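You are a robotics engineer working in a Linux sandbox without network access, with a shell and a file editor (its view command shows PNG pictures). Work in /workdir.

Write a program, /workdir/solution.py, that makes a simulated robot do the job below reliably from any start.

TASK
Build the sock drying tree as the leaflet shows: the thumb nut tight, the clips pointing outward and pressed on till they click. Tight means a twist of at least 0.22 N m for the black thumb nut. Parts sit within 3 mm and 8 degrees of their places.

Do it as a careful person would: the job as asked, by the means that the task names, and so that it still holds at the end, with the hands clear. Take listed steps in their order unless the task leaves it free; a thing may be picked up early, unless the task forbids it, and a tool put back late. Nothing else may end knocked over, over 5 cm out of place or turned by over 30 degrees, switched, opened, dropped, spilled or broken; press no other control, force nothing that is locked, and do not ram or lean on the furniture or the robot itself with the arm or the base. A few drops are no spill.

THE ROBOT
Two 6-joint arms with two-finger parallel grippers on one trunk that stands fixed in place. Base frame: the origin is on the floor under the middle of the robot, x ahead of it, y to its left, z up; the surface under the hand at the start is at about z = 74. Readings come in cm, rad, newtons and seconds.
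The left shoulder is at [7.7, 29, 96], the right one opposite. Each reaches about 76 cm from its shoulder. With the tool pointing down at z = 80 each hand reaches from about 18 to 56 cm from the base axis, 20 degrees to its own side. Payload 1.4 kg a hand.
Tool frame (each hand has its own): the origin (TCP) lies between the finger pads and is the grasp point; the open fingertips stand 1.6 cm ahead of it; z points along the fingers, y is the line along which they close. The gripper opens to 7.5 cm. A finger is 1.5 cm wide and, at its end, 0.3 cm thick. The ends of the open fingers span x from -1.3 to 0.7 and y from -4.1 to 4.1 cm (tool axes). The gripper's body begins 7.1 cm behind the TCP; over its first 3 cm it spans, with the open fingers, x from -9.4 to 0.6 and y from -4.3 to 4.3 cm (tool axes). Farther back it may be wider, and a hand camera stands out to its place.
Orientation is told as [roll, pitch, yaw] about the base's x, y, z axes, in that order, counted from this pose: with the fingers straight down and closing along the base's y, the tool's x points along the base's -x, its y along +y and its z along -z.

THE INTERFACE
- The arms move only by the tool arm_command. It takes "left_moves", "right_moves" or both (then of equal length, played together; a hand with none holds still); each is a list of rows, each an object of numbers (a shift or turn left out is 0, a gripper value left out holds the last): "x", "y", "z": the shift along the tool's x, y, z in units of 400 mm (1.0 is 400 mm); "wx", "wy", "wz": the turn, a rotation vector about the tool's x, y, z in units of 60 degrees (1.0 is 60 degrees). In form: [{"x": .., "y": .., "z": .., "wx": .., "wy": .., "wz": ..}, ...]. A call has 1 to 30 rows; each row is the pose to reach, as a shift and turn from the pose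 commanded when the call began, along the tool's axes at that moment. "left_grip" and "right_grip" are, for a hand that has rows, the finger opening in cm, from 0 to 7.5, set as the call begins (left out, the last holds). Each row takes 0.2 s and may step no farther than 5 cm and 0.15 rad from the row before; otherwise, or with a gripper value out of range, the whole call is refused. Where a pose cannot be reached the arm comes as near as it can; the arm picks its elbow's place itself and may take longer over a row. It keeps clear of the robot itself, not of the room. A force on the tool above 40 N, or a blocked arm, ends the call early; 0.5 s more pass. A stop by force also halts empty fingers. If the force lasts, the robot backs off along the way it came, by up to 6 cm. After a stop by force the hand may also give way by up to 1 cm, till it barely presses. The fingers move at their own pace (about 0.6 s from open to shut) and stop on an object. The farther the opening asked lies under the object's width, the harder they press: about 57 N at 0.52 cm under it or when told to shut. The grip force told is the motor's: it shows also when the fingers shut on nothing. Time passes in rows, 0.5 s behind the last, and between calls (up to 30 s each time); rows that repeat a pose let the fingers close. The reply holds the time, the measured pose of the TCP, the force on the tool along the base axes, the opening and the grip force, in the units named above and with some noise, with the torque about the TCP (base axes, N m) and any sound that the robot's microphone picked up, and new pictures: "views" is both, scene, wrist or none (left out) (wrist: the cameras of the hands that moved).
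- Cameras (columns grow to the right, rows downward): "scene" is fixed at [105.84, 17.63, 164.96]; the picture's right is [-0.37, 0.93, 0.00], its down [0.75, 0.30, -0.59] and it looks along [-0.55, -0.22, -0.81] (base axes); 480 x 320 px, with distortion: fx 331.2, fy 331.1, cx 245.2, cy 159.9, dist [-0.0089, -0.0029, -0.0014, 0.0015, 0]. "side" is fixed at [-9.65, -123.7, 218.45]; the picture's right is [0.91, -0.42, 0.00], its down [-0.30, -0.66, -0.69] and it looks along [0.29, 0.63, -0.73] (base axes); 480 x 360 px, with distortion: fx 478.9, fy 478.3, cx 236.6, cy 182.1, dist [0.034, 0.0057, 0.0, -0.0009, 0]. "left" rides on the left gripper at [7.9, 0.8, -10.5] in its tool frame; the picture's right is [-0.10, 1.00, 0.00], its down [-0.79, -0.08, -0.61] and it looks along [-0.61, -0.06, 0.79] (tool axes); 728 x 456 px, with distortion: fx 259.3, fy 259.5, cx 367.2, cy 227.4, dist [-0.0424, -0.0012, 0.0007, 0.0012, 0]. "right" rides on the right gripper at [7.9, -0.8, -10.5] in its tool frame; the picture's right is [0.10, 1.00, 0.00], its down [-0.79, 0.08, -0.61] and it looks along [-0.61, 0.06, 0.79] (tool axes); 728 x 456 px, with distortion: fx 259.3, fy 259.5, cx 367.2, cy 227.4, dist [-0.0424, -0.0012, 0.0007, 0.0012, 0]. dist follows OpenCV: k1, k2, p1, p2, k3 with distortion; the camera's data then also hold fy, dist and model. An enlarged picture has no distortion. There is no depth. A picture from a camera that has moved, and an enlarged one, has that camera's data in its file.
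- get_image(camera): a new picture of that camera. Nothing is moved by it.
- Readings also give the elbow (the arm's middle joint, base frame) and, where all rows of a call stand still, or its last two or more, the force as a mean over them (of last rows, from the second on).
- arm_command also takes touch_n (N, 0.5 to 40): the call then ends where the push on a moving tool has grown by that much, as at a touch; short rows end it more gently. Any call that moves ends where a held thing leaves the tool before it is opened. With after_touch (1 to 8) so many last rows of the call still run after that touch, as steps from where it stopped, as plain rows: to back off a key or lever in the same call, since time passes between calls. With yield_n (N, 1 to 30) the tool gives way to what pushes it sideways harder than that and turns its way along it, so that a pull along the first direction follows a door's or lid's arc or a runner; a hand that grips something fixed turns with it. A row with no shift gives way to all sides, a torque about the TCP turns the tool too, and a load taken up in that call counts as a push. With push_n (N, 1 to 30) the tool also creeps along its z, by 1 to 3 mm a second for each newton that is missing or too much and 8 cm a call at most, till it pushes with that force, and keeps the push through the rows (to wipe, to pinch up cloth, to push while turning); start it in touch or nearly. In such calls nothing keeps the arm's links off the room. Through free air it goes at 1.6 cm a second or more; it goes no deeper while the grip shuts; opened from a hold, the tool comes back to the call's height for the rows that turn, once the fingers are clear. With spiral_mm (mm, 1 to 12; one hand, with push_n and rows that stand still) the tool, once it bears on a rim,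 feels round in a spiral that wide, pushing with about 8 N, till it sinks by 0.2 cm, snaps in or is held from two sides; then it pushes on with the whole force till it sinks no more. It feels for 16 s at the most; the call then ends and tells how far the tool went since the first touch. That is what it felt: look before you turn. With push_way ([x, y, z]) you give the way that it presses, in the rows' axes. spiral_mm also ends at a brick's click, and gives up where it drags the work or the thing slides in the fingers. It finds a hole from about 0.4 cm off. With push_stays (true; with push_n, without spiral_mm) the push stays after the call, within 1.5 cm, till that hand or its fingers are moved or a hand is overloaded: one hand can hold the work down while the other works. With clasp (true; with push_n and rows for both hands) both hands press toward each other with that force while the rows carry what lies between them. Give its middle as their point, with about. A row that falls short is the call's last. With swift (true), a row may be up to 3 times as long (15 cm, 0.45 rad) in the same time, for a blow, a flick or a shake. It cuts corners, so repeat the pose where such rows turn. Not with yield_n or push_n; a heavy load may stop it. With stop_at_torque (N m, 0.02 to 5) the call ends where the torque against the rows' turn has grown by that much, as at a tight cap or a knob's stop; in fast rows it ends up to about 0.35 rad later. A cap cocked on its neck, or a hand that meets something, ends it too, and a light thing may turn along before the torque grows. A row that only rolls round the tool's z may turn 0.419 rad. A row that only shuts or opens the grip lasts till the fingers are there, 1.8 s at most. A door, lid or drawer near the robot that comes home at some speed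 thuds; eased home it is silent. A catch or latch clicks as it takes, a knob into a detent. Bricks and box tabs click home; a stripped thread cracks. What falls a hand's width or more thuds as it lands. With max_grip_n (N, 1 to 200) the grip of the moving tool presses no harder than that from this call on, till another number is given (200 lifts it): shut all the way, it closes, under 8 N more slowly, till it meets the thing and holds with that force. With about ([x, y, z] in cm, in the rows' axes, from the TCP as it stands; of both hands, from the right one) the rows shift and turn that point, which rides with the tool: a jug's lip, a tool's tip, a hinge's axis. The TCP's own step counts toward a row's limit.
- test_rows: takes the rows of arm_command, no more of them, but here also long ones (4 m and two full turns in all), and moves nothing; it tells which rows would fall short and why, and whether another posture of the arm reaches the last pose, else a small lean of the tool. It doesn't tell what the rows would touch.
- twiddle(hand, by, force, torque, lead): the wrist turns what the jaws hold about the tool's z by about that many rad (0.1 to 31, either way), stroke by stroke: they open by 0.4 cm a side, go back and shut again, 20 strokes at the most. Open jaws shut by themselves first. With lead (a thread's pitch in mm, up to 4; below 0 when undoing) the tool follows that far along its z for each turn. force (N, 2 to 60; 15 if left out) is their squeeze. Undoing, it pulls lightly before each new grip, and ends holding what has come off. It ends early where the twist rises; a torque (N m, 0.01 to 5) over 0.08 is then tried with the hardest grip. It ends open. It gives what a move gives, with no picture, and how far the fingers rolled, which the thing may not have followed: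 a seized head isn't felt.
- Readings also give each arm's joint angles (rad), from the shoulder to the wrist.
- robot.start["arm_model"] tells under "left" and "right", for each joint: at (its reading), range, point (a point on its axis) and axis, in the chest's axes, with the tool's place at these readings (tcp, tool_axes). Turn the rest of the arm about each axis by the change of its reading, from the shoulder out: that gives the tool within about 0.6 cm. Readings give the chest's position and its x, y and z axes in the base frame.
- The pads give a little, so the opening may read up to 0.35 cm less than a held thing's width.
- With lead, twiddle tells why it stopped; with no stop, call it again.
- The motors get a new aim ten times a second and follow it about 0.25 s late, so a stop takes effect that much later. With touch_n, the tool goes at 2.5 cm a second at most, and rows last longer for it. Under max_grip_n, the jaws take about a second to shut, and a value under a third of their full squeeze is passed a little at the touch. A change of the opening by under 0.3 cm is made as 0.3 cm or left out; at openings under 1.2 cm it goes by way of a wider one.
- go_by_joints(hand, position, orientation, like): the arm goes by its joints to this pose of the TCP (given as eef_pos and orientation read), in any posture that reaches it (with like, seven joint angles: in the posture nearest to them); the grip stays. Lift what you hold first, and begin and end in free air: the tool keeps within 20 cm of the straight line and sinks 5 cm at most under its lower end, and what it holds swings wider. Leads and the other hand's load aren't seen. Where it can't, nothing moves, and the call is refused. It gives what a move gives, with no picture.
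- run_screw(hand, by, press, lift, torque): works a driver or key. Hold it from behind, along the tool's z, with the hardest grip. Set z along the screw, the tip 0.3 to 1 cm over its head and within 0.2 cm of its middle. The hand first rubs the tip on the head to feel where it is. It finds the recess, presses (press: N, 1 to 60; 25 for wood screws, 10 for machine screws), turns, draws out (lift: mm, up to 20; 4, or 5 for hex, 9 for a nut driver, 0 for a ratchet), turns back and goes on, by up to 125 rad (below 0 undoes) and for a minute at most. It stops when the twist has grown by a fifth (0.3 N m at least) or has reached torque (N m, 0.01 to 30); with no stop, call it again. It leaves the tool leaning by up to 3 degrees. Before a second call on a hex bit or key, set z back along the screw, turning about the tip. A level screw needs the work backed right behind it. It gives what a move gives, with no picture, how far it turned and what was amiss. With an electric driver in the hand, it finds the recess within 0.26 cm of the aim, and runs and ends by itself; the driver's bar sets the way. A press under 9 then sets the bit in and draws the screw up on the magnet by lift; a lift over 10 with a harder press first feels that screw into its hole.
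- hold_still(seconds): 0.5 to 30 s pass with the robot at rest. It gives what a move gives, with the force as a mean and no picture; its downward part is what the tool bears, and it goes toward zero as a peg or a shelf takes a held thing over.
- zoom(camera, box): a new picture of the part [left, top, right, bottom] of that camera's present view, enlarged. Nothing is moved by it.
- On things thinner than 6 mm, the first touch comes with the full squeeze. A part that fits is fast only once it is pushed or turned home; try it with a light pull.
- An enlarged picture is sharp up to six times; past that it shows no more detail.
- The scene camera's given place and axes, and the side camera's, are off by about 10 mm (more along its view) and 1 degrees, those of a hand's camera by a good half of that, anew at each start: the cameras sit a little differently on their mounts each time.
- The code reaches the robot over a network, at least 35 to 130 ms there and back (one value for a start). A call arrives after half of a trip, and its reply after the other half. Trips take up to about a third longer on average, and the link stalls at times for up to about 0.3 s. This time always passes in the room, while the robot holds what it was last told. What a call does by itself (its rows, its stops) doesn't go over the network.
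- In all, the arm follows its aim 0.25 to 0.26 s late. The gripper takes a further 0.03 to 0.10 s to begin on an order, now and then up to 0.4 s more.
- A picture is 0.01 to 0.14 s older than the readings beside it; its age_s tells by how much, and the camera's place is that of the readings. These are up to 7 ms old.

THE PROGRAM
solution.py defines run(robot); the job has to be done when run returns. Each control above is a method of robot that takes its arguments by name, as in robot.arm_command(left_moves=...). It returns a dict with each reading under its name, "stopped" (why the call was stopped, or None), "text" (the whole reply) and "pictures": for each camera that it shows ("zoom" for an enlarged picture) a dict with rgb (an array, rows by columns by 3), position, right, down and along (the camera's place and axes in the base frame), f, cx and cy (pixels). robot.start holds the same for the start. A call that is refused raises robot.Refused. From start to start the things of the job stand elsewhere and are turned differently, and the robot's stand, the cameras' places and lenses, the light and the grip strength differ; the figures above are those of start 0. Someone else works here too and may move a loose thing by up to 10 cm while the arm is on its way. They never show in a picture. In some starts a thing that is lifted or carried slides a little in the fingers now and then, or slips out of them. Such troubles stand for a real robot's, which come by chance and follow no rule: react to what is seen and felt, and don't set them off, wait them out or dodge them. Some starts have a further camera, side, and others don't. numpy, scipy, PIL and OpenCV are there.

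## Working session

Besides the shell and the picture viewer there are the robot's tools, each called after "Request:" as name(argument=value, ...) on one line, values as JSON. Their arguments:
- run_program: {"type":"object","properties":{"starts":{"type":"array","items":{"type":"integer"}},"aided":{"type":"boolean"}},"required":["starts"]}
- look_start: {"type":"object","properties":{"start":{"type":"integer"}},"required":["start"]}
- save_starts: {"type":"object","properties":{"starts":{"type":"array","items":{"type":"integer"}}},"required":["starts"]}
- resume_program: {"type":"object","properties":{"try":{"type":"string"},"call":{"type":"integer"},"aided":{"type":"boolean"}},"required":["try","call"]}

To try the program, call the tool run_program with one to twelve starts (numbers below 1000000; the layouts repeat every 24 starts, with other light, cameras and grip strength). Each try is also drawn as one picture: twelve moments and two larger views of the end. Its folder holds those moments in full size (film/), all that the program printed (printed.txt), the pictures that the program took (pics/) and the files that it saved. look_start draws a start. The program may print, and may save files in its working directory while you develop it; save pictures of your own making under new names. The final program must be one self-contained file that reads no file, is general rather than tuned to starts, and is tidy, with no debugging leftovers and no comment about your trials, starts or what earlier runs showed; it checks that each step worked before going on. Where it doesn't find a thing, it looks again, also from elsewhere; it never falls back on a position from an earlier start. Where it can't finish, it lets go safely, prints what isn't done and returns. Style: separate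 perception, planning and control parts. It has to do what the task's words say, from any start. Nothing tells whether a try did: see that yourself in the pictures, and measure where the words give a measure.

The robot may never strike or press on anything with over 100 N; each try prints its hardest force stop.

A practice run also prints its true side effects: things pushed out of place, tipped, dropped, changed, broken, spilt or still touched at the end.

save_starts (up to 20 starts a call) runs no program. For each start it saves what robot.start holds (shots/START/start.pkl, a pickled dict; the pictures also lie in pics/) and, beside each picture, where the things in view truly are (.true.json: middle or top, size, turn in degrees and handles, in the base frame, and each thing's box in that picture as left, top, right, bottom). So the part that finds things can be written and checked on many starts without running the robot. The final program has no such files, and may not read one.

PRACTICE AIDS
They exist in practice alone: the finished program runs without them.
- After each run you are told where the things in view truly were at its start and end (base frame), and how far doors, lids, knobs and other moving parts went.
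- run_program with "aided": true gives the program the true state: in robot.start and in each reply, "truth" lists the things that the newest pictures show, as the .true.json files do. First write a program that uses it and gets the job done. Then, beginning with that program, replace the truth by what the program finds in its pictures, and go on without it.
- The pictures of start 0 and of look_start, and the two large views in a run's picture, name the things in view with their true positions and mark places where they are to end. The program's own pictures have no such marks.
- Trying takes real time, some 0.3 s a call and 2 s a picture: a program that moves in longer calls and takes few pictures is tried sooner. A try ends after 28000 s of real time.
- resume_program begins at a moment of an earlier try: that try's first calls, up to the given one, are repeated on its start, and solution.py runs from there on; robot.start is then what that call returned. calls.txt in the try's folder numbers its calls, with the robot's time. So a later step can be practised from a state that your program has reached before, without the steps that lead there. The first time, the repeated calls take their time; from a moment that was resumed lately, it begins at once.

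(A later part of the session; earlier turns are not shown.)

```bash
cd /workdir && wc -l src/*.py && cat src/a_geom.py src/b_shape.py src/c_parts.py
```

```text
   113 src/a_geom.py
   106 src/b_shape.py
   181 src/c_parts.py
   109 src/d_robot.py
   333 src/e_vision.py
   139 src/f_world.py
   191 src/g_eyes.py
   359 src/h_plan.py
   166 src/i_hand.py
   462 src/j_job.py
  2159 total
"""Builds the sock drying tree: drip collar, hub, six arms, clamp collar, thumb nut, six clips.

Lengths are in cm, angles in rad, poses are 4 x 4 matrices in the base frame.
"""
import itertools
import math
from dataclasses import dataclass
from functools import cached_property, lru_cache, partial

import cv2
import numpy as np
from scipy.ndimage import binary_fill_holes, gaussian_filter1d
from scipy.sparse.csgraph import dijkstra
from scipy.spatial import ConvexHull
from scipy.spatial.transform import Rotation

# ======================================================================================
# Geometry
# ======================================================================================

DEG = math.pi / 180
UP = np.array([0.0, 0.0, 1.0])
TABLE = 74.0
FINGERS_DOWN = np.diag([-1.0, 1.0, -1.0, 1.0])


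def pose(position=(0, 0, 0), turn=(0, 0, 0)):
    """A pose from a position and a rotation vector."""
    T = np.eye(4)
    T[:3, :3] = cv2.Rodrigues(np.array(turn, float))[0]
    T[:3, 3] = position
    return T


def upright(position, yaw=0.0):
    return pose(position, (0, 0, yaw))


def tool_pose(position, yaw=0.0, pitch=0.0, roll=0.0):
    """The fingers point down, and with a positive pitch also along the heading `yaw`."""
    return upright(position, yaw) @ pose(turn=(roll, 0, 0)) @ pose(turn=(0, -pitch, 0)) @ FINGERS_DOWN


def inverse(T):
    out = np.eye(4)
    out[:3, :3] = T[:3, :3].T
    out[:3, 3] = -T[:3, :3].T @ T[:3, 3]
    return out


def apply(T, points):
    return np.asarray(points, float) @ T[:3, :3].T + T[:3, 3]


def shifted(T, shift):
    out = T.copy()
    out[..., :3, 3] += shift
    return out


def turn_of(T):
    return Rotation.from_matrix(T[:3, :3]).as_rotvec()


def between(A, B):
    """Shift and turn, along the parent's axes, that lead from pose A to pose B."""
    return np.r_[B[:3, 3] - A[:3, 3], turn_of(B[:3, :3] @ A[:3, :3].T)]


def nudged(T, step):
    """The pose after a shift and a turn about its own origin, along the parent's axes."""
    out = pose(T[:3, 3] + step[:3], step[3:])
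    out[:3, :3] = out[:3, :3] @ T[:3, :3]
    return out


def turned_about(T, point, turn):
    """The pose after a turn, along the parent's axes, about a point given in its own frame."""
    out = nudged(T, np.r_[0, 0, 0, turn])
    return shifted(out, apply(T, point) - apply(out, point))


def spread_of(T, shifts, turns):
    """Covariance of a pose whose standard deviations are given along the axes of T."""
    axes = np.kron(np.eye(2), T[:3, :3])
    return axes @ np.diag(np.r_[shifts, turns] ** 2) @ axes.T


def yaw_of(T):
    return math.atan2(T[1, 0] - T[0, 1], T[0, 0] + T[1, 1])


def tilt_of(T):
    return math.acos(min(1.0, max(-1.0, T[2, 2])))


def wrap(angle, period=2 * math.pi):
    return (angle + period / 2) % period - period / 2


def heading(angle):
    return np.array([math.cos(angle), math.sin(angle), 0.0])


def norm(v):
    return float(np.linalg.norm(v))


def apart(a, b):
    """Level distance of two points."""
    return math.hypot(a[0] - b[0], a[1] - b[1])


class Shape:
    """The edges that a camera sees of a thing, and the solids that hide what is behind them."""

    def __init__(self, colour, spacing, coloured_up_to=math.inf, roughness=0.04):
        self.colour, self.spacing, self.coloured_up_to, self.roughness = colour, spacing, coloured_up_to, roughness
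        self.points, self.tangents = np.zeros((0, 3)), np.zeros((0, 3))
        self.flanks = np.zeros((0, 4))      # x, y, z, radius: where round faces show an outline
        self.cylinders = []                 # x, y, radius, bottom, top
        self.hulls = []                     # face equations of convex solids
        self.corners = []                   # corner points of every solid

    def _add(self, points, tangents):
        self.points = np.vstack([self.points, points])
        self.tangents = np.vstack([self.tangents, tangents])

    def _shares(self, length, least=1):
        count = max(least, round(length / self.spacing))
        return (np.arange(count) + 0.5) / count

    def line(self, a, b):
        span = np.subtract(b, a)
        shares = self._shares(norm(span))
        self._add(np.array(a) + shares[:, None] * span, np.tile(span / norm(span), (len(shares), 1)))

    def path(self, corners, closed=False):
        for k in range(0 if closed else 1, len(corners)):
            self.line(corners[k - 1], corners[k])

    def ring(self, radius, z, at=(0, 0), gap=0.0):
        """A level circle, left open by `gap` to both sides of the x axis."""
        angle = gap + 2 * (math.pi - gap) * self._shares(2 * (math.pi - gap) * radius, 10)
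        c, s, zero = np.cos(angle), np.sin(angle), np.zeros_like(angle)
        self._add(np.c_[at[0] + radius * c, at[1] + radius * s, z + zero], np.c_[-s, c, zero])

    def cylinder(self, radius, z0, z1, at=(0, 0)):
        self.cylinders.append((*at, radius, z0, z1))
        self.corners.append(np.array([radius * heading(k * 10 * DEG) + (*at, z) for k in range(36) for z in (z0, z1)]))

    def rod(self, radius, z0, z1, at=(0, 0)):
        """A cylinder whose flanks count as edges."""
        self.flanks = np.vstack([self.flanks, [(*at, z0 + s * (z1 - z0), radius) for s in self._shares(z1 - z0)]])
        self.cylinder(radius, z0, z1, at)

    def hull(self, corners):
        self.hulls.append(np.unique(ConvexHull(corners).equations.round(6), axis=0))
        self.corners.append(np.array(corners, float))

    def prism(self, outline, z0, z1):
        self.hull([(x, y, z) for x, y, *_ in outline for z in (z0, z1)])

    @cached_property
    def bounds(self):
        """Middle and radius of a ball round the shape."""
        corners = np.vstack(self.corners)
        middle = (corners.min(0) + corners.max(0)) / 2
        return middle, np.linalg.norm(corners - middle, axis=1).max()

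    def edges(self, eye):
        """Points and tangents of all edges and outlines for a camera at `eye`."""
        x, y, z, radius = self.flanks.T
        towards = np.arctan2(eye[1] - y, eye[0] - x)
        spread = np.arccos(np.minimum(radius / (np.hypot(eye[0] - x, eye[1] - y) + 1e-9), 1))
        outlines = [np.c_[x + radius * np.cos(a), y + radius * np.sin(a), z] for a in (towards + spread, towards - spread)]
        return np.vstack([self.points, *outlines]), np.vstack([self.tangents, np.tile(UP, (2 * len(x), 1))])

    def hides(self, eye, targets, grow):
        """Which of the targets lie in or behind the solids, these grown by a margin."""
        rays = targets - eye
        rays = np.where(np.abs(rays) < 1e-9, 1e-9, rays)
        hidden = np.zeros(len(rays), bool)
        for x, y, radius, z0, z1 in self.cylinders:
            offset = eye[:2] - (x, y)
            a, b = (rays[:, :2] ** 2).sum(1), rays[:, :2] @ offset
            square = b * b - a * (offset @ offset - (radius + grow) ** 2)
            root = np.sqrt(np.maximum(square, 0))
            t0, t1 = (z0 - grow - eye[2]) / rays[:, 2], (z1 + grow - eye[2]) / rays[:, 2]
            enter = np.maximum((-b - root) / a, np.minimum(t0, t1))
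            leave = np.minimum((-b + root) / a, np.maximum(t0, t1))
            hidden |= (square > 0) & (enter < leave) & (leave > 0) & (enter < 1)
        for faces in self.hulls:
            rate = rays @ faces[:, :3].T
            t = -(faces[:, :3] @ eye + faces[:, 3] - grow) / np.where(rate == 0, 1e-12, rate)
            enter, leave = np.where(rate < 0, t, -np.inf).max(1), np.where(rate >= 0, t, np.inf).min(1)
            hidden |= (enter < leave) & (leave > 0) & (enter < 1)
        return hidden


def hexagon(across_flats, z):
    return [across_flats / math.sqrt(3) * heading((30 + 60 * k) * DEG) + z * UP for k in range(6)]


def block(place, z0, z1, radius=0.0, half_length=0.0, half_width=0.0):
    """An obstacle: a rectangle with rounded corners, drawn out along the z axis of its place."""
    return np.r_[inverse(place @ pose((0, 0, (z0 + z1) / 2)))[:3].ravel(), half_length, half_width, radius, (z1 - z0) / 2]


def distances(points, blocks):
    """Signed distance of each point from each block."""
    blocks = np.asarray(blocks, np.float32)
    points = np.concatenate([points, np.ones_like(points[..., :1])], -1).astype(np.float32)
    x, y, z = (np.abs(points @ blocks[:, k:k + 4].T) for k in (0, 4, 8))
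    x, y, z = x - blocks[:, 12], y - blocks[:, 13], z - blocks[:, 15]
    flat = np.sqrt(np.maximum(x, 0) ** 2 + np.maximum(y, 0) ** 2) + np.minimum(np.maximum(x, y), 0) - blocks[:, 14]
    return np.sqrt(np.maximum(flat, 0) ** 2 + np.maximum(z, 0) ** 2) + np.minimum(np.maximum(flat, z), 0)


# ======================================================================================
# The parts of the kit. Each has its origin at the foot of its bore, with z up.
# ======================================================================================

BASE_TOP, POST_TOP, HEX_TOP, STUD_TOP = 1.8, 12.0, 16.0, 18.2       # on the stand
DISC_TOP, PIN_RADIUS, PIN_TOP, SLEEVE_TOP = 0.6, 1.9, 1.89, 4.2     # on the hub
ARM_HEIGHT, PEG_AT, LEDGE_TOP, PEG_TOP = 1.4, 8.51, 0.436, 1.378    # on an arm
CLAMP_FOOT, CLAMP_TOP = DISC_TOP + ARM_HEIGHT, 2.4                  # on the hub, on itself
THREAD, PITCH = 0.56, 0.1                                           # how far the nut is screwed, in all and in a turn
LEAFLET_WIDTH, LEAFLET_HEIGHT, LEAFLET_LEAN = 42.0, 32.0, 27 * DEG


def stand_shape():
    shape = Shape("grey", 0.3, coloured_up_to=BASE_TOP - 0.01)
    shape.ring(7.9, 0.08)
    shape.ring(7.87, 1.735)
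    shape.rod(8.0, 0.3, 1.55)
    shape.cylinder(7.87, 0.08, 1.735)
    shape.spacing = 0.2
    shape.rod(0.785, BASE_TOP, POST_TOP)
    shape.ring(0.785, BASE_TOP + 0.03)
    shape.ring(0.785, POST_TOP)
    shape.cylinder(0.55, POST_TOP, HEX_TOP)
    shape.rod(0.29, HEX_TOP + 0.1, STUD_TOP - 0.15)
    shape.ring(0.18, STUD_TOP)
    return shape


def drip_shape():
    shape = Shape("white", 0.3)
    section = ((6.15, 1.22), (5.885, 1.22), (5.88, 0.0), (5.59, 0.42))
    for radius, z in section:
        shape.ring(radius, z)
    for k in range(20):
        shape.hull([r * heading(a * 18 * DEG) + z * UP for a in (k, k + 1) for r, z in section])
    shape.cylinder(5.88, 0, 0.42)
    shape.spacing = 0.2
    shape.rod(1.49, 0.42, 3.0)
    for radius, z in ((1.49, 3.0), (0.835, 3.0), (1.49, 0.42)):
        shape.ring(radius, z)
    return shape


def hub_shape():
    shape = Shape("yellow", 0.3)
    shape.ring(6.6, 0.49)
    shape.ring(6.6, 0.05)
    shape.rod(6.6, 0.05, 0.49)
    shape.cylinder(6.3, 0, DISC_TOP)
    shape.rod(1.0, DISC_TOP, SLEEVE_TOP - 0.11)
    shape.ring(1.0, SLEEVE_TOP - 0.11)
    shape.path(hexagon(1.05, SLEEVE_TOP), closed=True)
    wedge = ((2.785, -0.805, 0), (3.607, -1.293, 0), (3.607, 1.293, 0), (2.785, 0.805, 0))
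    for k in range(6):
        outline = apply(upright((0, 0, 0), (30 + 60 * k) * DEG), wedge)
        shape.path(outline + 1.56 * UP, closed=True)
        shape.path(outline + DISC_TOP * UP, closed=True)
        shape.prism(outline, DISC_TOP, 1.56)
        pin = PIN_RADIUS * heading(60 * k * DEG)[:2]
        shape.ring(0.2, PIN_TOP, pin)
        shape.cylinder(0.2, DISC_TOP, PIN_TOP, pin)
    return shape


def arm_shape():
    shape = Shape("green", 0.12)
    half, end = 0.58, 9.29
    top = ((0.5, 1.35), (3.0, 1.357), (4.4, 1.331), (5.8, 1.202), (7.58, 1.047))
    shape.ring(0.71, 1.343, gap=0.95)
    shape.ring(0.71, 0, gap=0.95)
    shape.ring(0.338, 1.31)
    shape.rod(0.71, 0, 1.31)
    step = (top[-1], (top[-1][0], LEDGE_TOP), (end, LEDGE_TOP), (end, 0))
    for y in (half, -half):
        shape.path([(x, y, z) for x, z in top + step[1:] + ((0.5, 0),)])
    for x, z in step:
        shape.line((x, half, z), (x, -half, z))
    for near, far in zip(top, top[1:]):
        shape.hull([(x, y, share * z) for y in (half, -half) for x, z in (near, far) for share in (0, 1)])
    shape.prism([(x, y) for x in (7.5, end) for y in (half, -half)], 0, LEDGE_TOP)
    shape.rod(0.25, LEDGE_TOP, PEG_TOP - 0.08, (PEG_AT, 0))
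    shape.ring(0.168, PEG_TOP, (PEG_AT, 0))
    return shape


def clamp_shape():
    shape = Shape("blue", 0.15)
    shape.rod(2.8, 0, 0.39)
    shape.rod(1.5, 0.39, 2.4)
    for radius, z in ((2.8, 0), (2.8, 0.39), (1.5, 0.39), (1.5, 2.4), (1.047, 2.4)):
        shape.ring(radius, z)
    return shape


def nut_shape():
    shape = Shape("dark", 0.1, roughness=0.1)
    shape.ring(1.6, 2.38)
    shape.ring(1.58, 0.05)
    shape.rod(1.665, 0.26, 2.08)
    shape.cylinder(1.58, 0.05, 2.38)
    return shape


def clip_shape():
    shape = Shape("orange", 0.08)
    top = 1.157
    shape.ring(0.665, 1.14, gap=0.9)
    shape.ring(0.665, 0, gap=0.9)
    shape.ring(0.294, 1.11)
    shape.rod(0.665, 0, 1.11)
    side = [(0.45, 0.594), (3.64, 0.70), (5.03, 0.30)]
    outline = side + [(x, -y) for x, y in reversed(side)]
    for z in (0, top):
        shape.path([(x, y, z) for x, y in outline])
    for x, y in outline[1:-1]:
        shape.line((x, y, 0), (x, y, top))
    shape.prism(outline, 0, top - 0.01)
    shape.path([(2.2, 0.1, top), (0.674, 0.1, top), (0.674, -0.1, top), (2.2, -0.1, top)])
    for sign in (1, -1):
        shape.path([(2.89, sign * 0.1, top), (3.125, sign * 0.335, top), (3.4, sign * 0.06, top)])
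    return shape


@dataclass(eq=False)
class Kind:
    name: str
    shape: Shape
    count: int
    period: float           # the turn after which it looks the same; 0 for a round part
    length: float           # seen from above
    middle: tuple           # of its coloured body
    solids: tuple           # for keeping clear: x from, x to, radius, top

    def blocks(self, place):
        return [block(place @ pose(((x0 + x1) / 2, 0, 0)), 0, top, radius, (x1 - x0) / 2) for x0, x1, radius, top in self.solids]

    @cached_property
    def probes(self):
        """A few points, spread evenly over its edges."""
        points = self.shape.points
        chosen, gap = [0], np.linalg.norm(points - points[0], axis=1)
        while gap.max() > 0.7 and len(chosen) < 60:
            chosen.append(gap.argmax())
            gap = np.minimum(gap, np.linalg.norm(points - points[chosen[-1]], axis=1))
        return points[chosen]


STAND = Kind("stand", stand_shape(), 1, 0, 16.0, (0, 0, 1.2),
             ((0, 0, 8, BASE_TOP), (0, 0, 0.8, POST_TOP), (0, 0, 0.58, HEX_TOP), (0, 0, 0.3, STUD_TOP)))
DRIP = Kind("drip collar", drip_shape(), 1, 0, 12.3, (0, 0, 0.7), ((0, 0, 6.15, 1.22), (0, 0, 1.5, 3.0)))
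HUB = Kind("hub", hub_shape(), 1, 60 * DEG, 13.2, (0, 0, 0.4),
           ((0, 0, 6.6, DISC_TOP), (0, 0, 3.85, 1.56), (0, 0, 2.2, PIN_TOP), (0, 0, 1.0, SLEEVE_TOP)))
ARM = Kind("arm", arm_shape(), 6, 360 * DEG, 10.0, (4.1, 0, 0.7), ((0, 8.7, 0.65, ARM_HEIGHT),))
CLAMP = Kind("clamp collar", clamp_shape(), 1, 0, 5.6, (0, 0, 0.6), ((0, 0, 2.8, 0.4), (0, 0, 1.5, 2.4)))
NUT = Kind("thumb nut", nut_shape(), 1, 0, 3.3, (0, 0, 1.2), ((0, 0, 1.7, 2.4),))
CLIP = Kind("clip", clip_shape(), 6, 360 * DEG, 5.7, (2.1, 0, 0.6), ((0, 4.4, 0.68, 1.2),))
KINDS = (STAND, DRIP, HUB, ARM, CLAMP, NUT, CLIP)


def turned_places(height, count):
    return [upright(height * UP, 2 * math.pi * k / count) for k in range(count)]


# For each part: what it goes on, its possible places there, and the heights above such a place at which its bore meets something
MOUNTS = {
    DRIP: (STAND, turned_places(BASE_TOP, 24), [top - BASE_TOP for top in (STUD_TOP, HEX_TOP, POST_TOP)]),
    HUB: (STAND, turned_places(POST_TOP, 6), [STUD_TOP - POST_TOP, HEX_TOP - POST_TOP]),
    ARM: (HUB, [place @ pose((PIN_RADIUS, 0, 0)) for place in turned_places(DISC_TOP, 6)], [PIN_TOP - DISC_TOP]),
    CLAMP: (HUB, turned_places(CLAMP_FOOT, 24), [STUD_TOP - POST_TOP - CLAMP_FOOT, SLEEVE_TOP - CLAMP_FOOT]),
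    NUT: (CLAMP, turned_places(CLAMP_TOP, 24), [STUD_TOP - POST_TOP - CLAMP_FOOT - CLAMP_TOP]),
    CLIP: (ARM, [pose((PEG_AT, 0, LEDGE_TOP))], [PEG_TOP - LEDGE_TOP]),
}


def leaflet_blocks(foot):
    """The board and its easel, from the middle of its lower edge, with x pointing behind it."""
    board = foot @ pose(turn=(0, LEAFLET_LEAN, 0)) @ pose((5, 0, 0))
    return [block(board, 0, LEAFLET_HEIGHT + 1, 0, 5.3, LEAFLET_WIDTH / 2 + 1),
            block(foot @ pose((11, 0, 0)), 0, 8, 0, 7, LEAFLET_WIDTH / 2 + 1)]
```

```bash
cd /workdir && cat src/d_robot.py src/e_vision.py
```

```text
# ======================================================================================
# The robot's build: kinematics, and the hand's shape for seeing and for keeping clear
# ======================================================================================

SIDES = {"left": 1, "right": -1}
SHOULDER = np.array([6.0, 30.0, 96.0])
SHOULDER_OFFSET, UPPER_ARM, FOREARM, WRIST, ELBOW_BEND = 2.0, 26.4, 25.22, 7.39, 0.2402
TOOL_OFFSET = np.array([4.4, 0.0, 16.63])
JOINT_LOW = np.array([-2.58, -1.536, 0.42, -1.536, -1.536, -2.059])
JOINT_HIGH = np.array([2.58, 2.059, 3.054, 1.536, 1.536, 2.059])
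JOINT_AXES = ((2, 1), (1, 1), (1, 1), (1, 1), (0, -1), (2, 1))      # axis of the link's frame, sense
STIFFNESS = np.array([80.0, 75.0, 80.0, 14.0, 10.0, 10.0])          # N m a rad
FRICTION_LAG = np.array([3, 8, 6.5, 3.5, 4.5, 5.5]) * 1e-3          # how far a moving joint trails its aim
LINK_WEIGHTS = ((1, (0, 0, 13), 15.0), (2, (0, 0, 12.6), 10.0), (4, (0, 0, 0), 8.5), (6, (-4.4, 0, -9), 7.0))
SHOULDER_BEAM = block(pose((5.3, 0, 0)), 83, 89, 0, 12, 42)
TRUNK = block(pose((0, 0, 0)), 0, 160, 7)

OPEN, FINGER_FRONT, FINGER_TIP, PAD = 7.5, 0.62, 1.62, 1.1
FINGER_SECTIONS = ((FINGER_TIP, -0.55, 0.3), (0.38, -1.67, 0.505), (-1.06, -2.55, 0.754), (-4.96, -5.75, 2.38),
                   (-7.1, -9.4, 2.8))                               # z, x of the back, thickness


def shoulder(side):
    return SHOULDER * (1, side, 1)


def link_frames(q, side):
    """Frames of the six joints and of the tool, for one posture or an array of them."""
    q = np.asarray(q, float) + (0, 0, -ELBOW_BEND, ELBOW_BEND, 0, 0)
    origins = (shoulder(side), (SHOULDER_OFFSET, 0, 0), UPPER_ARM * UP, FOREARM * UP, WRIST * UP, (0, 0, 0))
    frames, frame = [], np.eye(4)
    for k, (axis, sense) in enumerate(JOINT_AXES):
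        step = np.broadcast_to(pose(origins[k]), q.shape[:-1] + (4, 4)).copy()
        i, j, angle = (axis + 1) % 3, (axis + 2) % 3, sense * q[..., k]
        step[..., i, i] = step[..., j, j] = np.cos(angle)
        step[..., j, i], step[..., i, j] = np.sin(angle), -np.sin(angle)
        frame = frame @ step
        frames.append(frame)
    return frames + [frame @ pose(TOOL_OFFSET)]


def forward(q, side):
    return link_frames(q, side)[-1]


def posture(tool, side):
    """Joint angles for one tool pose or an array of them; NaN where the arm is too short."""
    x, z = tool[..., :3, 0], tool[..., :3, 2]
    wrist = tool[..., :3, 3] - tool[..., :3, :3] @ TOOL_OFFSET - shoulder(side)
    swing = np.arctan2(wrist[..., 1], wrist[..., 0])
    out = np.stack([np.cos(swing), np.sin(swing), 0 * swing], -1)
    pitch = np.arctan2((z * out).sum(-1), z[..., 2]) % (2 * math.pi)
    ahead = (wrist * out).sum(-1) - SHOULDER_OFFSET - WRIST * np.sin(pitch)
    above = wrist[..., 2] - WRIST * np.cos(pitch)
    cosine = (ahead ** 2 + above ** 2 - UPPER_ARM ** 2 - FOREARM ** 2) / (2 * UPPER_ARM * FOREARM)
    bend = np.arccos(np.where(np.abs(cosine) < 1, cosine, np.nan))
    lean = np.arctan2(ahead, above) - np.arctan2(FOREARM * np.sin(bend), UPPER_ARM + FOREARM * np.cos(bend))
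    sideways = np.arcsin(np.clip((z * np.cross(UP, out)).sum(-1), -1, 1))
    x_unrolled = out * np.cos(pitch)[..., None] - UP * np.sin(pitch)[..., None]
    roll = np.arctan2((x * np.cross(z, x_unrolled)).sum(-1), (x * x_unrolled).sum(-1))
    return np.stack([swing, lean, bend + ELBOW_BEND, pitch - lean - bend - ELBOW_BEND, sideways, roll], -1)


def jacobian(q, side, point):
    """How a point that rides with the tool shifts and turns with each joint."""
    frames = link_frames(q, side)
    axes = np.array([sense * frame[:3, axis] for frame, (axis, sense) in zip(frames, JOINT_AXES)])
    levers = point - np.array([frame[:3, 3] for frame in frames[:6]])
    return np.vstack([np.cross(axes, levers).T, axes.T])


def weight_torques(q, side):
    frames, torques = link_frames(q, side), np.zeros(6)
    for link, centre, weight in LINK_WEIGHTS:
        torques -= weight / 100 * jacobian(q, side, apply(frames[link], centre))[2] * (np.arange(6) <= link)
    return torques


@lru_cache(maxsize=32)
def hand_shape(opening):
    shape = Shape("dark", 0.12)
    for sign in (1, -1):
        slices = [[(x, sign * (opening / 2 + y), z) for x in (FINGER_FRONT, back) for y in (thickness, 0)]
                  for z, back, thickness in FINGER_SECTIONS]
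        for low, high in zip(slices, slices[1:]):
            shape.hull(low + high)
        shape.path([corners[0] for corners in slices[:4]])
        shape.path([corners[3] for corners in slices[:3]])
        shape.line(*[(FINGER_FRONT, sign * (opening / 2 + y), FINGER_TIP) for y in (0.02, 0.22)])
    shape.prism([(x, y) for x in (-9.4, 0.7) for y in (-6.5, 6.5)], -18, -5.7)
    return shape


@lru_cache(maxsize=32)
def hand_balls(opening, side):
    """Centres and radii of balls that cover the hand and its camera, in the tool frame."""
    balls = []
    z, back, thickness = np.array(FINGER_SECTIONS[::-1]).T
    for level in (FINGER_TIP, 0.7, -0.5, -1.8, -3.1, -4.4, -5.7):
        rear, outer = np.interp(level, z, back), np.interp(level, z, thickness)
        for x in np.linspace(rear, FINGER_FRONT, 2 + int(-rear / 1.5)):
            balls += [(x, sign * (opening / 2 + outer), level, 0.0) for sign in (1, -1)]
    wide = max(3.2, opening / 2 + 1.3)
    balls += [(x, y, -8.4, 1.8) for x in (-0.6, -3.1, -5.6, -8.1) for y in np.linspace(-wide, wide, 4)]
    balls += [(-4.4, 0, -11.5, 3.8), (-4.4, 0, -16.6, 5.0), (-4.4, 0, -21, 9.5)]
    balls += [(x, 0.5 * side, -12.2, 1.5) for x in (0.5, 2.8, 5.1)] + [(8.5, 0.8 * side, -11.3, 2.2)]
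    return np.array(balls)


# ======================================================================================
# Perception: pictures, colours, and the fit of a shape's edges to a picture
# ======================================================================================

TABLE_TINT = np.array([0.6, 0.48, 0.375], np.float32)
COLOURS = {     # hue, saturation and brightness, once the table has been given its tint
    "table": ((12, 38), (0.22, 0.58), (0.2, 9)),
    "yellow": ((36, 65), (0.55, 1), (0.15, 9)),
    "green": ((100, 190), (0.18, 1), (0.1, 9)),
    "blue": ((200, 260), (0.42, 1), (0.08, 9)),
    "orange": ((0, 32), (0.62, 1), (0.2, 9)),
    "white": ((0, 360), (0, 0.2), (0.42, 9)),
    "grey": ((0, 360), (0, 0.25), (0.08, 0.55)),
    "dark": ((0, 360), (0, 1), (0, 0.2)),
}


def camera_pose(picture):
    axes = np.c_[picture["right"], picture["down"], picture["along"]]
    return pose(picture["position"], Rotation.from_matrix(axes).as_rotvec())


class Lens:
    """A camera's place and the way that it maps points to pixels."""

    def __init__(self, picture, place):
        self.place, self.eye = place, place[:3, 3]
        self.size = np.array(picture["rgb"].shape[1::-1])
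        self.focal = np.array([picture["f"], picture.get("fy", picture["f"])], float)
        self.centre = np.array([picture["cx"], picture["cy"]], float)
        self.bend = np.array(picture.get("dist", np.zeros(5)), float)

    def local(self, points):
        return (np.asarray(points) - self.eye) @ self.place[:3, :3]

    def pixels(self, points):
        local = self.local(points)
        flat = np.clip(local[..., :2] / np.maximum(local[..., 2:], 0.3), -1.9, 1.9)
        x, y, r2 = flat[..., 0], flat[..., 1], (flat ** 2).sum(-1)
        k1, k2, p1, p2, _ = self.bend
        scale = 1 + k1 * np.minimum(r2, 3.2) + k2 * np.minimum(r2, 3.2) ** 2
        bent = [x * scale + 2 * p1 * x * y + p2 * (r2 + 2 * x * x), y * scale + p1 * (r2 + 2 * y * y) + 2 * p2 * x * y]
        return np.stack(bent, -1) * self.focal + self.centre

    def shows(self, pixels, border=4):
        return ((pixels > border) & (pixels < self.size - 1 - border)).all(-1)

    def on_level(self, pixels, z):
        """Where the rays through these pixels meet a level plane."""
        flat = cv2.undistortPoints(((pixels - self.centre) / self.focal).reshape(-1, 1, 2), np.eye(3), self.bend)[:, 0]
        rays = np.c_[flat, np.ones(len(flat))] @ self.place[:3, :3].T
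        return self.eye + rays * ((z - self.eye[2]) / np.minimum(rays[:, 2:], -1e-3))

    def silhouette(self, shape, place):
        image = np.zeros(self.size[::-1], np.uint8)
        for corners in shape.corners:
            cv2.fillConvexPoly(image, cv2.convexHull(self.pixels(apply(place, corners)).round().astype(np.int32)), 1)
        return image

    def unhidden(self, points, blockers):
        """Which points are not behind one of the blockers, each a shape with its place."""
        seen = np.ones(len(points), bool)
        rays = points - self.eye
        lengths = np.linalg.norm(rays, axis=1)
        for shape, place in blockers:
            middle, radius = apply(place, shape.bounds[0]) - self.eye, shape.bounds[1] + 0.2
            share = np.clip(rays @ middle / lengths ** 2, 0, 1)
            near = seen & (np.linalg.norm(share[:, None] * rays - middle, axis=1) < radius)
            if near.any():
                back = inverse(place)
                seen[near] = ~shape.hides(apply(back, self.eye), apply(back, points[near]), 0.05)
        return seen


class View(Lens):
    def __init__(self, picture, place, gain):
        super().__init__(picture, place)
        self.gain = gain  # dev
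        self.rgb = picture["rgb"].astype(np.float32) / 255 * gain
        self.hsv = cv2.cvtColor(cv2.GaussianBlur(self.rgb, (0, 0), 0.8), cv2.COLOR_RGB2HSV)

    def mask(self, colour):
        low, high = np.array(COLOURS[colour], np.float32).T
        found = cv2.inRange(self.hsv, low, high + 1e-3) > 0
        if colour == "dark":
            found |= self.mask("grey") & (self.hsv[..., 2] < 0.4)
        return found


def colour_gain(pictures):
    """Factors for red, green and blue that give the table, in the upper part of the pictures, its tint."""
    pixels = np.vstack([picture["rgb"][:190:4, 120:-120:4].reshape(-1, 3) for picture in pictures]).astype(np.float32) / 255
    hue, saturation, value = cv2.cvtColor(pixels[None], cv2.COLOR_RGB2HSV)[0].T
    brown = (hue > 5) & (hue < 42) & (saturation > 0.15) & (saturation < 0.62) & (value > 0.15)
    return TABLE_TINT / np.median(pixels[brown] if brown.any() else pixels, 0)


def looked_up(image, pixels):
    columns, rows = np.clip(pixels.round().astype(int), 0, np.array(image.shape[1::-1]) - 1).T
    return image[rows, columns]


@dataclass
class Edges:
    """The visible edge points of a shape at a place."""
    points: np.ndarray      # in the shape's frame
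    pixels: np.ndarray
    normals: np.ndarray     # across the edge in the picture; on the outline they point outward
    outline: np.ndarray


def visible_edges(view, shape, place, blockers):
    eye = apply(inverse(place), view.eye)
    points, tangents = shape.edges(eye)
    world = apply(place, points)
    pixels = view.pixels(world)
    along = view.pixels(apply(place, points + 0.01 * tangents)) - pixels
    lengths = np.linalg.norm(along, axis=1)
    keep = view.shows(pixels) & (lengths > 0.003 * view.focal[0] / np.maximum(view.local(world)[:, 2], 1))
    keep &= ~shape.hides(eye, points, -0.012)
    keep[keep] = view.unhidden(world[keep], blockers)
    points, pixels, normals = points[keep], pixels[keep], along[keep, ::-1] * (-1, 1) / lengths[keep, None]
    body = view.silhouette(shape, place).astype(int)
    side = looked_up(body, pixels - 4 * normals) - looked_up(body, pixels + 4 * normals)
    return Edges(points, pixels, normals * np.where(side < 0, -1, 1)[:, None], (side != 0) & (points[:, 2] < shape.coloured_up_to))


def edge_offsets(image, pixels, normals, reach):
    """Along each normal, the offset and strength of the best edge within reach. In a mask it must fall outward."""
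    steps = np.arange(-reach - 3, reach + 3.1, 0.5)
    profiles = 0
    for aside in (-1.5, 0, 1.5):
        grid = (pixels + aside * normals[:, ::-1] * (1, -1))[:, None] + steps[:, None] * normals[:, None]
        profiles += cv2.remap(image, grid.astype(np.float32), None, cv2.INTER_LINEAR, borderMode=cv2.BORDER_REPLICATE) / 3
    if image.ndim == 2:
        strength = -gaussian_filter1d(profiles, 3, axis=1, order=1) * 12
    else:
        strength = np.linalg.norm(gaussian_filter1d(profiles, 1.6, axis=1, order=1), axis=2) * 45
    peak = (strength >= np.roll(strength, 1, 1)) & (strength > np.roll(strength, -1, 1)) & (np.abs(steps) <= reach)
    score = peak * strength * np.exp(-0.85 * (steps / reach) ** 2)
    rows, best = np.arange(len(pixels)), score.argmax(1).clip(1, len(steps) - 2)
    before, at, after = (strength[rows, best + k] for k in (-1, 0, 1))
    offsets = steps[best] + 0.25 * (before - after) / np.minimum(before - 2 * at + after, -1e-6)
    found = (score[rows, best] > 0) & (at > 0.25)
    return np.where(found, offsets, 0), np.where(found, np.minimum(at, 1), 0)


@dataclass
class Fit:
    place: np.ndarray
    information: np.ndarray     # what the picture alone tells about a shift and turn from that place
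    pull: np.ndarray            # and the way in which it pulls
    seen: float = 0.0           # length of the visible edges
    outline: float = 0.0        # share of the outline that lies on an edge of the picture
    detail: float = 0.0         # the same for all edges
    colour: float = 0.0         # share of the outline with the right colour inside

    @property
    def good(self):
        return self.seen > 2.5 and self.outline > 0.55 and self.colour > 0.6

    @property
    def merit(self):
        return self.outline + self.detail + self.colour


class Fitter:
    """Finds the place of a shape in a view, from a guess with its covariance."""

    MODEL_ERROR, PIXEL_ERROR, INDEPENDENT_POINTS = 0.015, 0.4, 20
    COARSE = ((True, 24), (True, 12), (True, 6))        # stages: by the colour's mask or not, reach in pixels
    FINE = ((False, 4), (False, 3), (False, 2.5))

    def __init__(self, view, shape, blockers):
        self.view, self.shape, self.blockers = view, shape, blockers
        self.mask = cv2.morphologyEx(view.mask(shape.colour).astype(np.float32), cv2.MORPH_CLOSE, np.ones((5, 5)))

    def fit(self, guess, spread, starts=()):
        """The best fit, begun at the guess or else at each of the starts."""
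        spread = spread + np.diag([1e-6] * 3 + [1e-9] * 3)
        fits = [self._refine(self._slide(start, spread), start, spread, self.COARSE + self.FINE) for start in (starts or [guess])]
        fits.append(self._refine(guess, guess, spread, ((False, 8),) + self.FINE))
        return max(fits, key=lambda fit: fit.merit)

    def _scale(self, place):
        """Pixels a cm."""
        return self.view.focal[0] / max(3.0, self.view.local(apply(place, self.shape.bounds[0]))[2])

    def _slide(self, place, spread):
        """Shifts the shape across the picture to where it best covers its colour."""
        view, scale = self.view, self._scale(place)
        across = view.place[:3, :2]
        doubt = 3 * scale * math.sqrt(np.linalg.eigvalsh(across.T @ spread[:3, :3] @ across).max())
        if doubt < 10:
            return place
        window = int(min(doubt, 240) / 3)
        body, field = view.silhouette(self.shape, place)[::3, ::3], (2 * self.mask - 1)[::3, ::3]
        for shape, at in self.blockers:
            if shape.colour in ("dark", self.shape.colour):
                field = field * (1 - view.silhouette(shape, at)[::3, ::3])
        template = 2.0 * body.astype(np.float32) - cv2.dilate(body, np.ones((9, 9)))
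        scores = cv2.matchTemplate(np.pad(field, window), template, cv2.TM_CCORR)
        offsets = np.stack(np.meshgrid(*[np.arange(-window, window + 1)] * 2), -1)
        scores = scores - 0.05 * body.sum() * (offsets ** 2).sum(-1) / window ** 2
        return shifted(place, across @ offsets.reshape(-1, 2)[scores.argmax()] * 3 / scale)

    def _refine(self, place, guess, spread, stages):
        prior = np.linalg.inv(spread)
        fit = Fit(place, np.zeros((6, 6)), np.zeros(6))
        for coarse, reach in stages:
            edges = visible_edges(self.view, self.shape, fit.place, self.blockers)
            use = edges.outline if coarse else np.ones(len(edges.points), bool)
            if use.sum() < 8:
                continue
            offsets, weights = edge_offsets(self.mask if coarse else self.view.rgb, edges.pixels[use], edges.normals[use], reach)
            found = edges.pixels[use] + offsets[:, None] * edges.normals[use]
            for _ in range(3):
                fit = self._step(fit.place, edges.points[use], found, edges.normals[use], weights, reach, guess, prior)
        return self._rate(fit)

    def _step(self, place, points, found, normals, weights, reach, guess, prior):
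        view, scale = self.view, self._scale(place)
        world = apply(place, points)
        local = view.local(world)
        misses = ((found - view.pixels(world)) * normals).sum(1)
        slopes = np.c_[normals, -(normals * local[:, :2]).sum(1) / local[:, 2]] * view.focal[0] / local[:, 2:]
        slopes = slopes @ view.place[:3, :3].T
        rows = np.c_[slopes, np.cross(world - place[:3, 3], slopes)]
        weights = weights / (1 + (misses / max(0.7, reach / 4)) ** 2)
        weights *= min(1, self.INDEPENDENT_POINTS / (weights.sum() + 1e-9))
        weights /= self.PIXEL_ERROR ** 2 + (self.MODEL_ERROR * scale) ** 2
        information, pull = rows.T @ (weights[:, None] * rows), rows.T @ (weights * misses)
        step = np.linalg.solve(information + prior, pull - prior @ between(guess, place))
        return Fit(nudged(place, step), information, pull - information @ step)

    def _rate(self, fit):
        edges = visible_edges(self.view, self.shape, fit.place, self.blockers)
        if edges.outline.sum() >= 8:
            tolerance = max(1.3, self.shape.roughness * self._scale(fit.place))
            offsets, weights = edge_offsets(self.view.rgb, edges.pixels, edges.normals, tolerance + 1)
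            on_edge = (weights > 0) & (np.abs(offsets) < tolerance)
            fit.seen = len(on_edge) * self.shape.spacing
            fit.outline, fit.detail = on_edge[edges.outline].mean(), on_edge.mean()
            fit.colour = looked_up(self.mask, edges.pixels - 5 * edges.normals)[edges.outline].mean()
        return fit


def candidates(view, hand_mask):
    """Kinds and rough places of the patches of a part's colour and size that lie on the table."""
    table, found = view.mask("table"), []
    barred = cv2.dilate(hand_mask, np.ones((11, 11))) > 0
    barred[:2] = barred[-2:] = barred[:, :2] = barred[:, -2:] = True
    for kind in KINDS:
        mask = (view.mask(kind.shape.colour) & (hand_mask == 0)).astype(np.uint8)
        mask = cv2.morphologyEx(mask, cv2.MORPH_CLOSE, np.ones((3, 3)))
        if kind in (STAND, DRIP, NUT):
            mask = cv2.morphologyEx(mask, cv2.MORPH_OPEN, np.ones((5, 5)))
        count, labels, stats, _ = cv2.connectedComponentsWithStats(mask)
        for label in np.nonzero(stats[1:, 4] >= 20)[0] + 1:
            patch = labels == label
            around = (cv2.dilate(patch.astype(np.uint8), np.ones((11, 11))) > 0) & ~cv2.dilate(mask, np.ones((5, 5))).astype(bool)
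            if barred[patch].any() or table[around].mean() < 0.45:
                continue
            spots = view.on_level(np.argwhere(patch)[:, ::-1].astype(float), TABLE + kind.middle[2])
            centre, (a, b), angle = cv2.minAreaRect(spots[:, :2].astype(np.float32))
            if 0.6 * kind.length < max(a, b) < 1.35 * kind.length + 2.5 and (kind.period > 3 or min(a, b) > 0.55 * kind.length):
                place = upright((*centre, TABLE), (angle + 90 * (b > a)) * DEG if kind.period > 3 else 0.0)
                found.append((kind, place @ pose((-kind.middle[0], 0, 0))))
    return found


def hex_scores(view, stand, yaws, blockers):
    """How well the corners of the stand's hexagon, at each of the yaws, lie on edges of the picture."""
    axis = apply(stand, np.linspace(POST_TOP + 0.5, HEX_TOP - 0.4, 30)[:, None] * UP)
    axis = axis[view.shows(view.pixels(axis)) & view.unhidden(axis, blockers)]
    if len(axis) < 12:
        return np.zeros(len(yaws))
    towards = math.atan2(*(view.eye - axis[0])[1::-1])
    away, aside = apart(view.eye, axis[0]), np.arange(-0.9, 0.9, 0.005)
    grid = view.pixels(axis[:, None] + aside[:, None] * heading(towards + math.pi / 2)).astype(np.float32)
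    profile = cv2.remap(view.rgb, grid, None, cv2.INTER_LINEAR, borderMode=cv2.BORDER_REPLICATE)
    strength = np.linalg.norm(np.median(gaussian_filter1d(profile, 3, axis=1, order=1), axis=0), axis=1) ** 0.5
    strength = strength / strength.mean() - 1
    shifts, scores, radius = np.arange(-0.1, 0.1, 0.005), [], 1 / math.sqrt(3)
    for yaw in yaws:
        corners = wrap(yaw + np.arange(30, 360, 60) * DEG - towards)
        corners = corners[np.abs(corners) < 120 * DEG - math.asin(0.5 / away)]
        across = radius * np.sin(corners) * away / (away - radius * np.cos(corners))
        scores.append(np.interp(shifts[:, None] + across, aside, strength).sum(1).max())
    return np.array(scores)


class TableMap:
    """Where the table's top is, and where the leaflet stands on it, from views of it."""

    CELL, ORIGIN, SIZE = 0.5, np.array([10.0, -80.0]), (180, 320)

    def __init__(self, views):
        cells = np.stack(np.meshgrid(*map(np.arange, self.SIZE), indexing="ij"), -1)
        points = np.concatenate([self.ORIGIN + cells * self.CELL, np.full((*self.SIZE, 1), TABLE)], -1).reshape(-1, 3)
        table, white = np.zeros((2, len(points)), bool)
        for view, hand_mask in views:
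            pixels = view.pixels(points)
            seen = view.shows(pixels) & (looked_up(hand_mask, pixels) == 0)
            table |= seen & looked_up(view.mask("table"), pixels)
            white |= seen & looked_up(view.mask("white"), pixels)
        table = cv2.morphologyEx(table.reshape(self.SIZE).astype(np.uint8), cv2.MORPH_OPEN, np.ones((5, 5)))
        self.leaflet = self._find_leaflet(table, white.reshape(self.SIZE) & (table == 0))
        _, labels, stats, _ = cv2.connectedComponentsWithStats(table)
        top = binary_fill_holes(labels == 1 + stats[1:, 4].argmax()) if len(stats) > 1 else table
        self.inland = cv2.distanceTransform(np.pad(top, 1).astype(np.uint8), cv2.DIST_L2, 5)[1:-1, 1:-1] * self.CELL

    def _find_leaflet(self, table, white):
        """The straight edge, as wide as the leaflet, with table before it and white behind it."""
        reach = int(LEAFLET_WIDTH / 2 / self.CELL) + 8
        x, y = np.mgrid[-reach:reach + 1, -reach:reach + 1] * self.CELL
        best, foot = 0.55, None
        for yaw in np.arange(-60, 61, 2) * DEG:
            behind, along = x * math.cos(yaw) + y * math.sin(yaw), np.abs(y * math.cos(yaw) - x * math.sin(yaw))
            strips = [((np.abs(behind - middle) < 1) & (along < LEAFLET_WIDTH / 2)).astype(np.float32) for middle in (-1, 1)]
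            shares = [cv2.filter2D(image.astype(np.float32), -1, strip / strip.sum(), borderType=cv2.BORDER_CONSTANT)
                      for image, strip in zip((table, white), strips)]
            score = shares[0] * shares[1]
            if score.max() > best:
                best = score.max()
                foot = upright((*(self.ORIGIN + np.array(np.unravel_index(score.argmax(), self.SIZE)) * self.CELL), TABLE), yaw)
        return foot

    def from_edge(self, points):
        """How far these points lie from the edge of the table's top."""
        return looked_up(self.inland.T, (np.asarray(points)[..., :2] - self.ORIGIN) / self.CELL)
```

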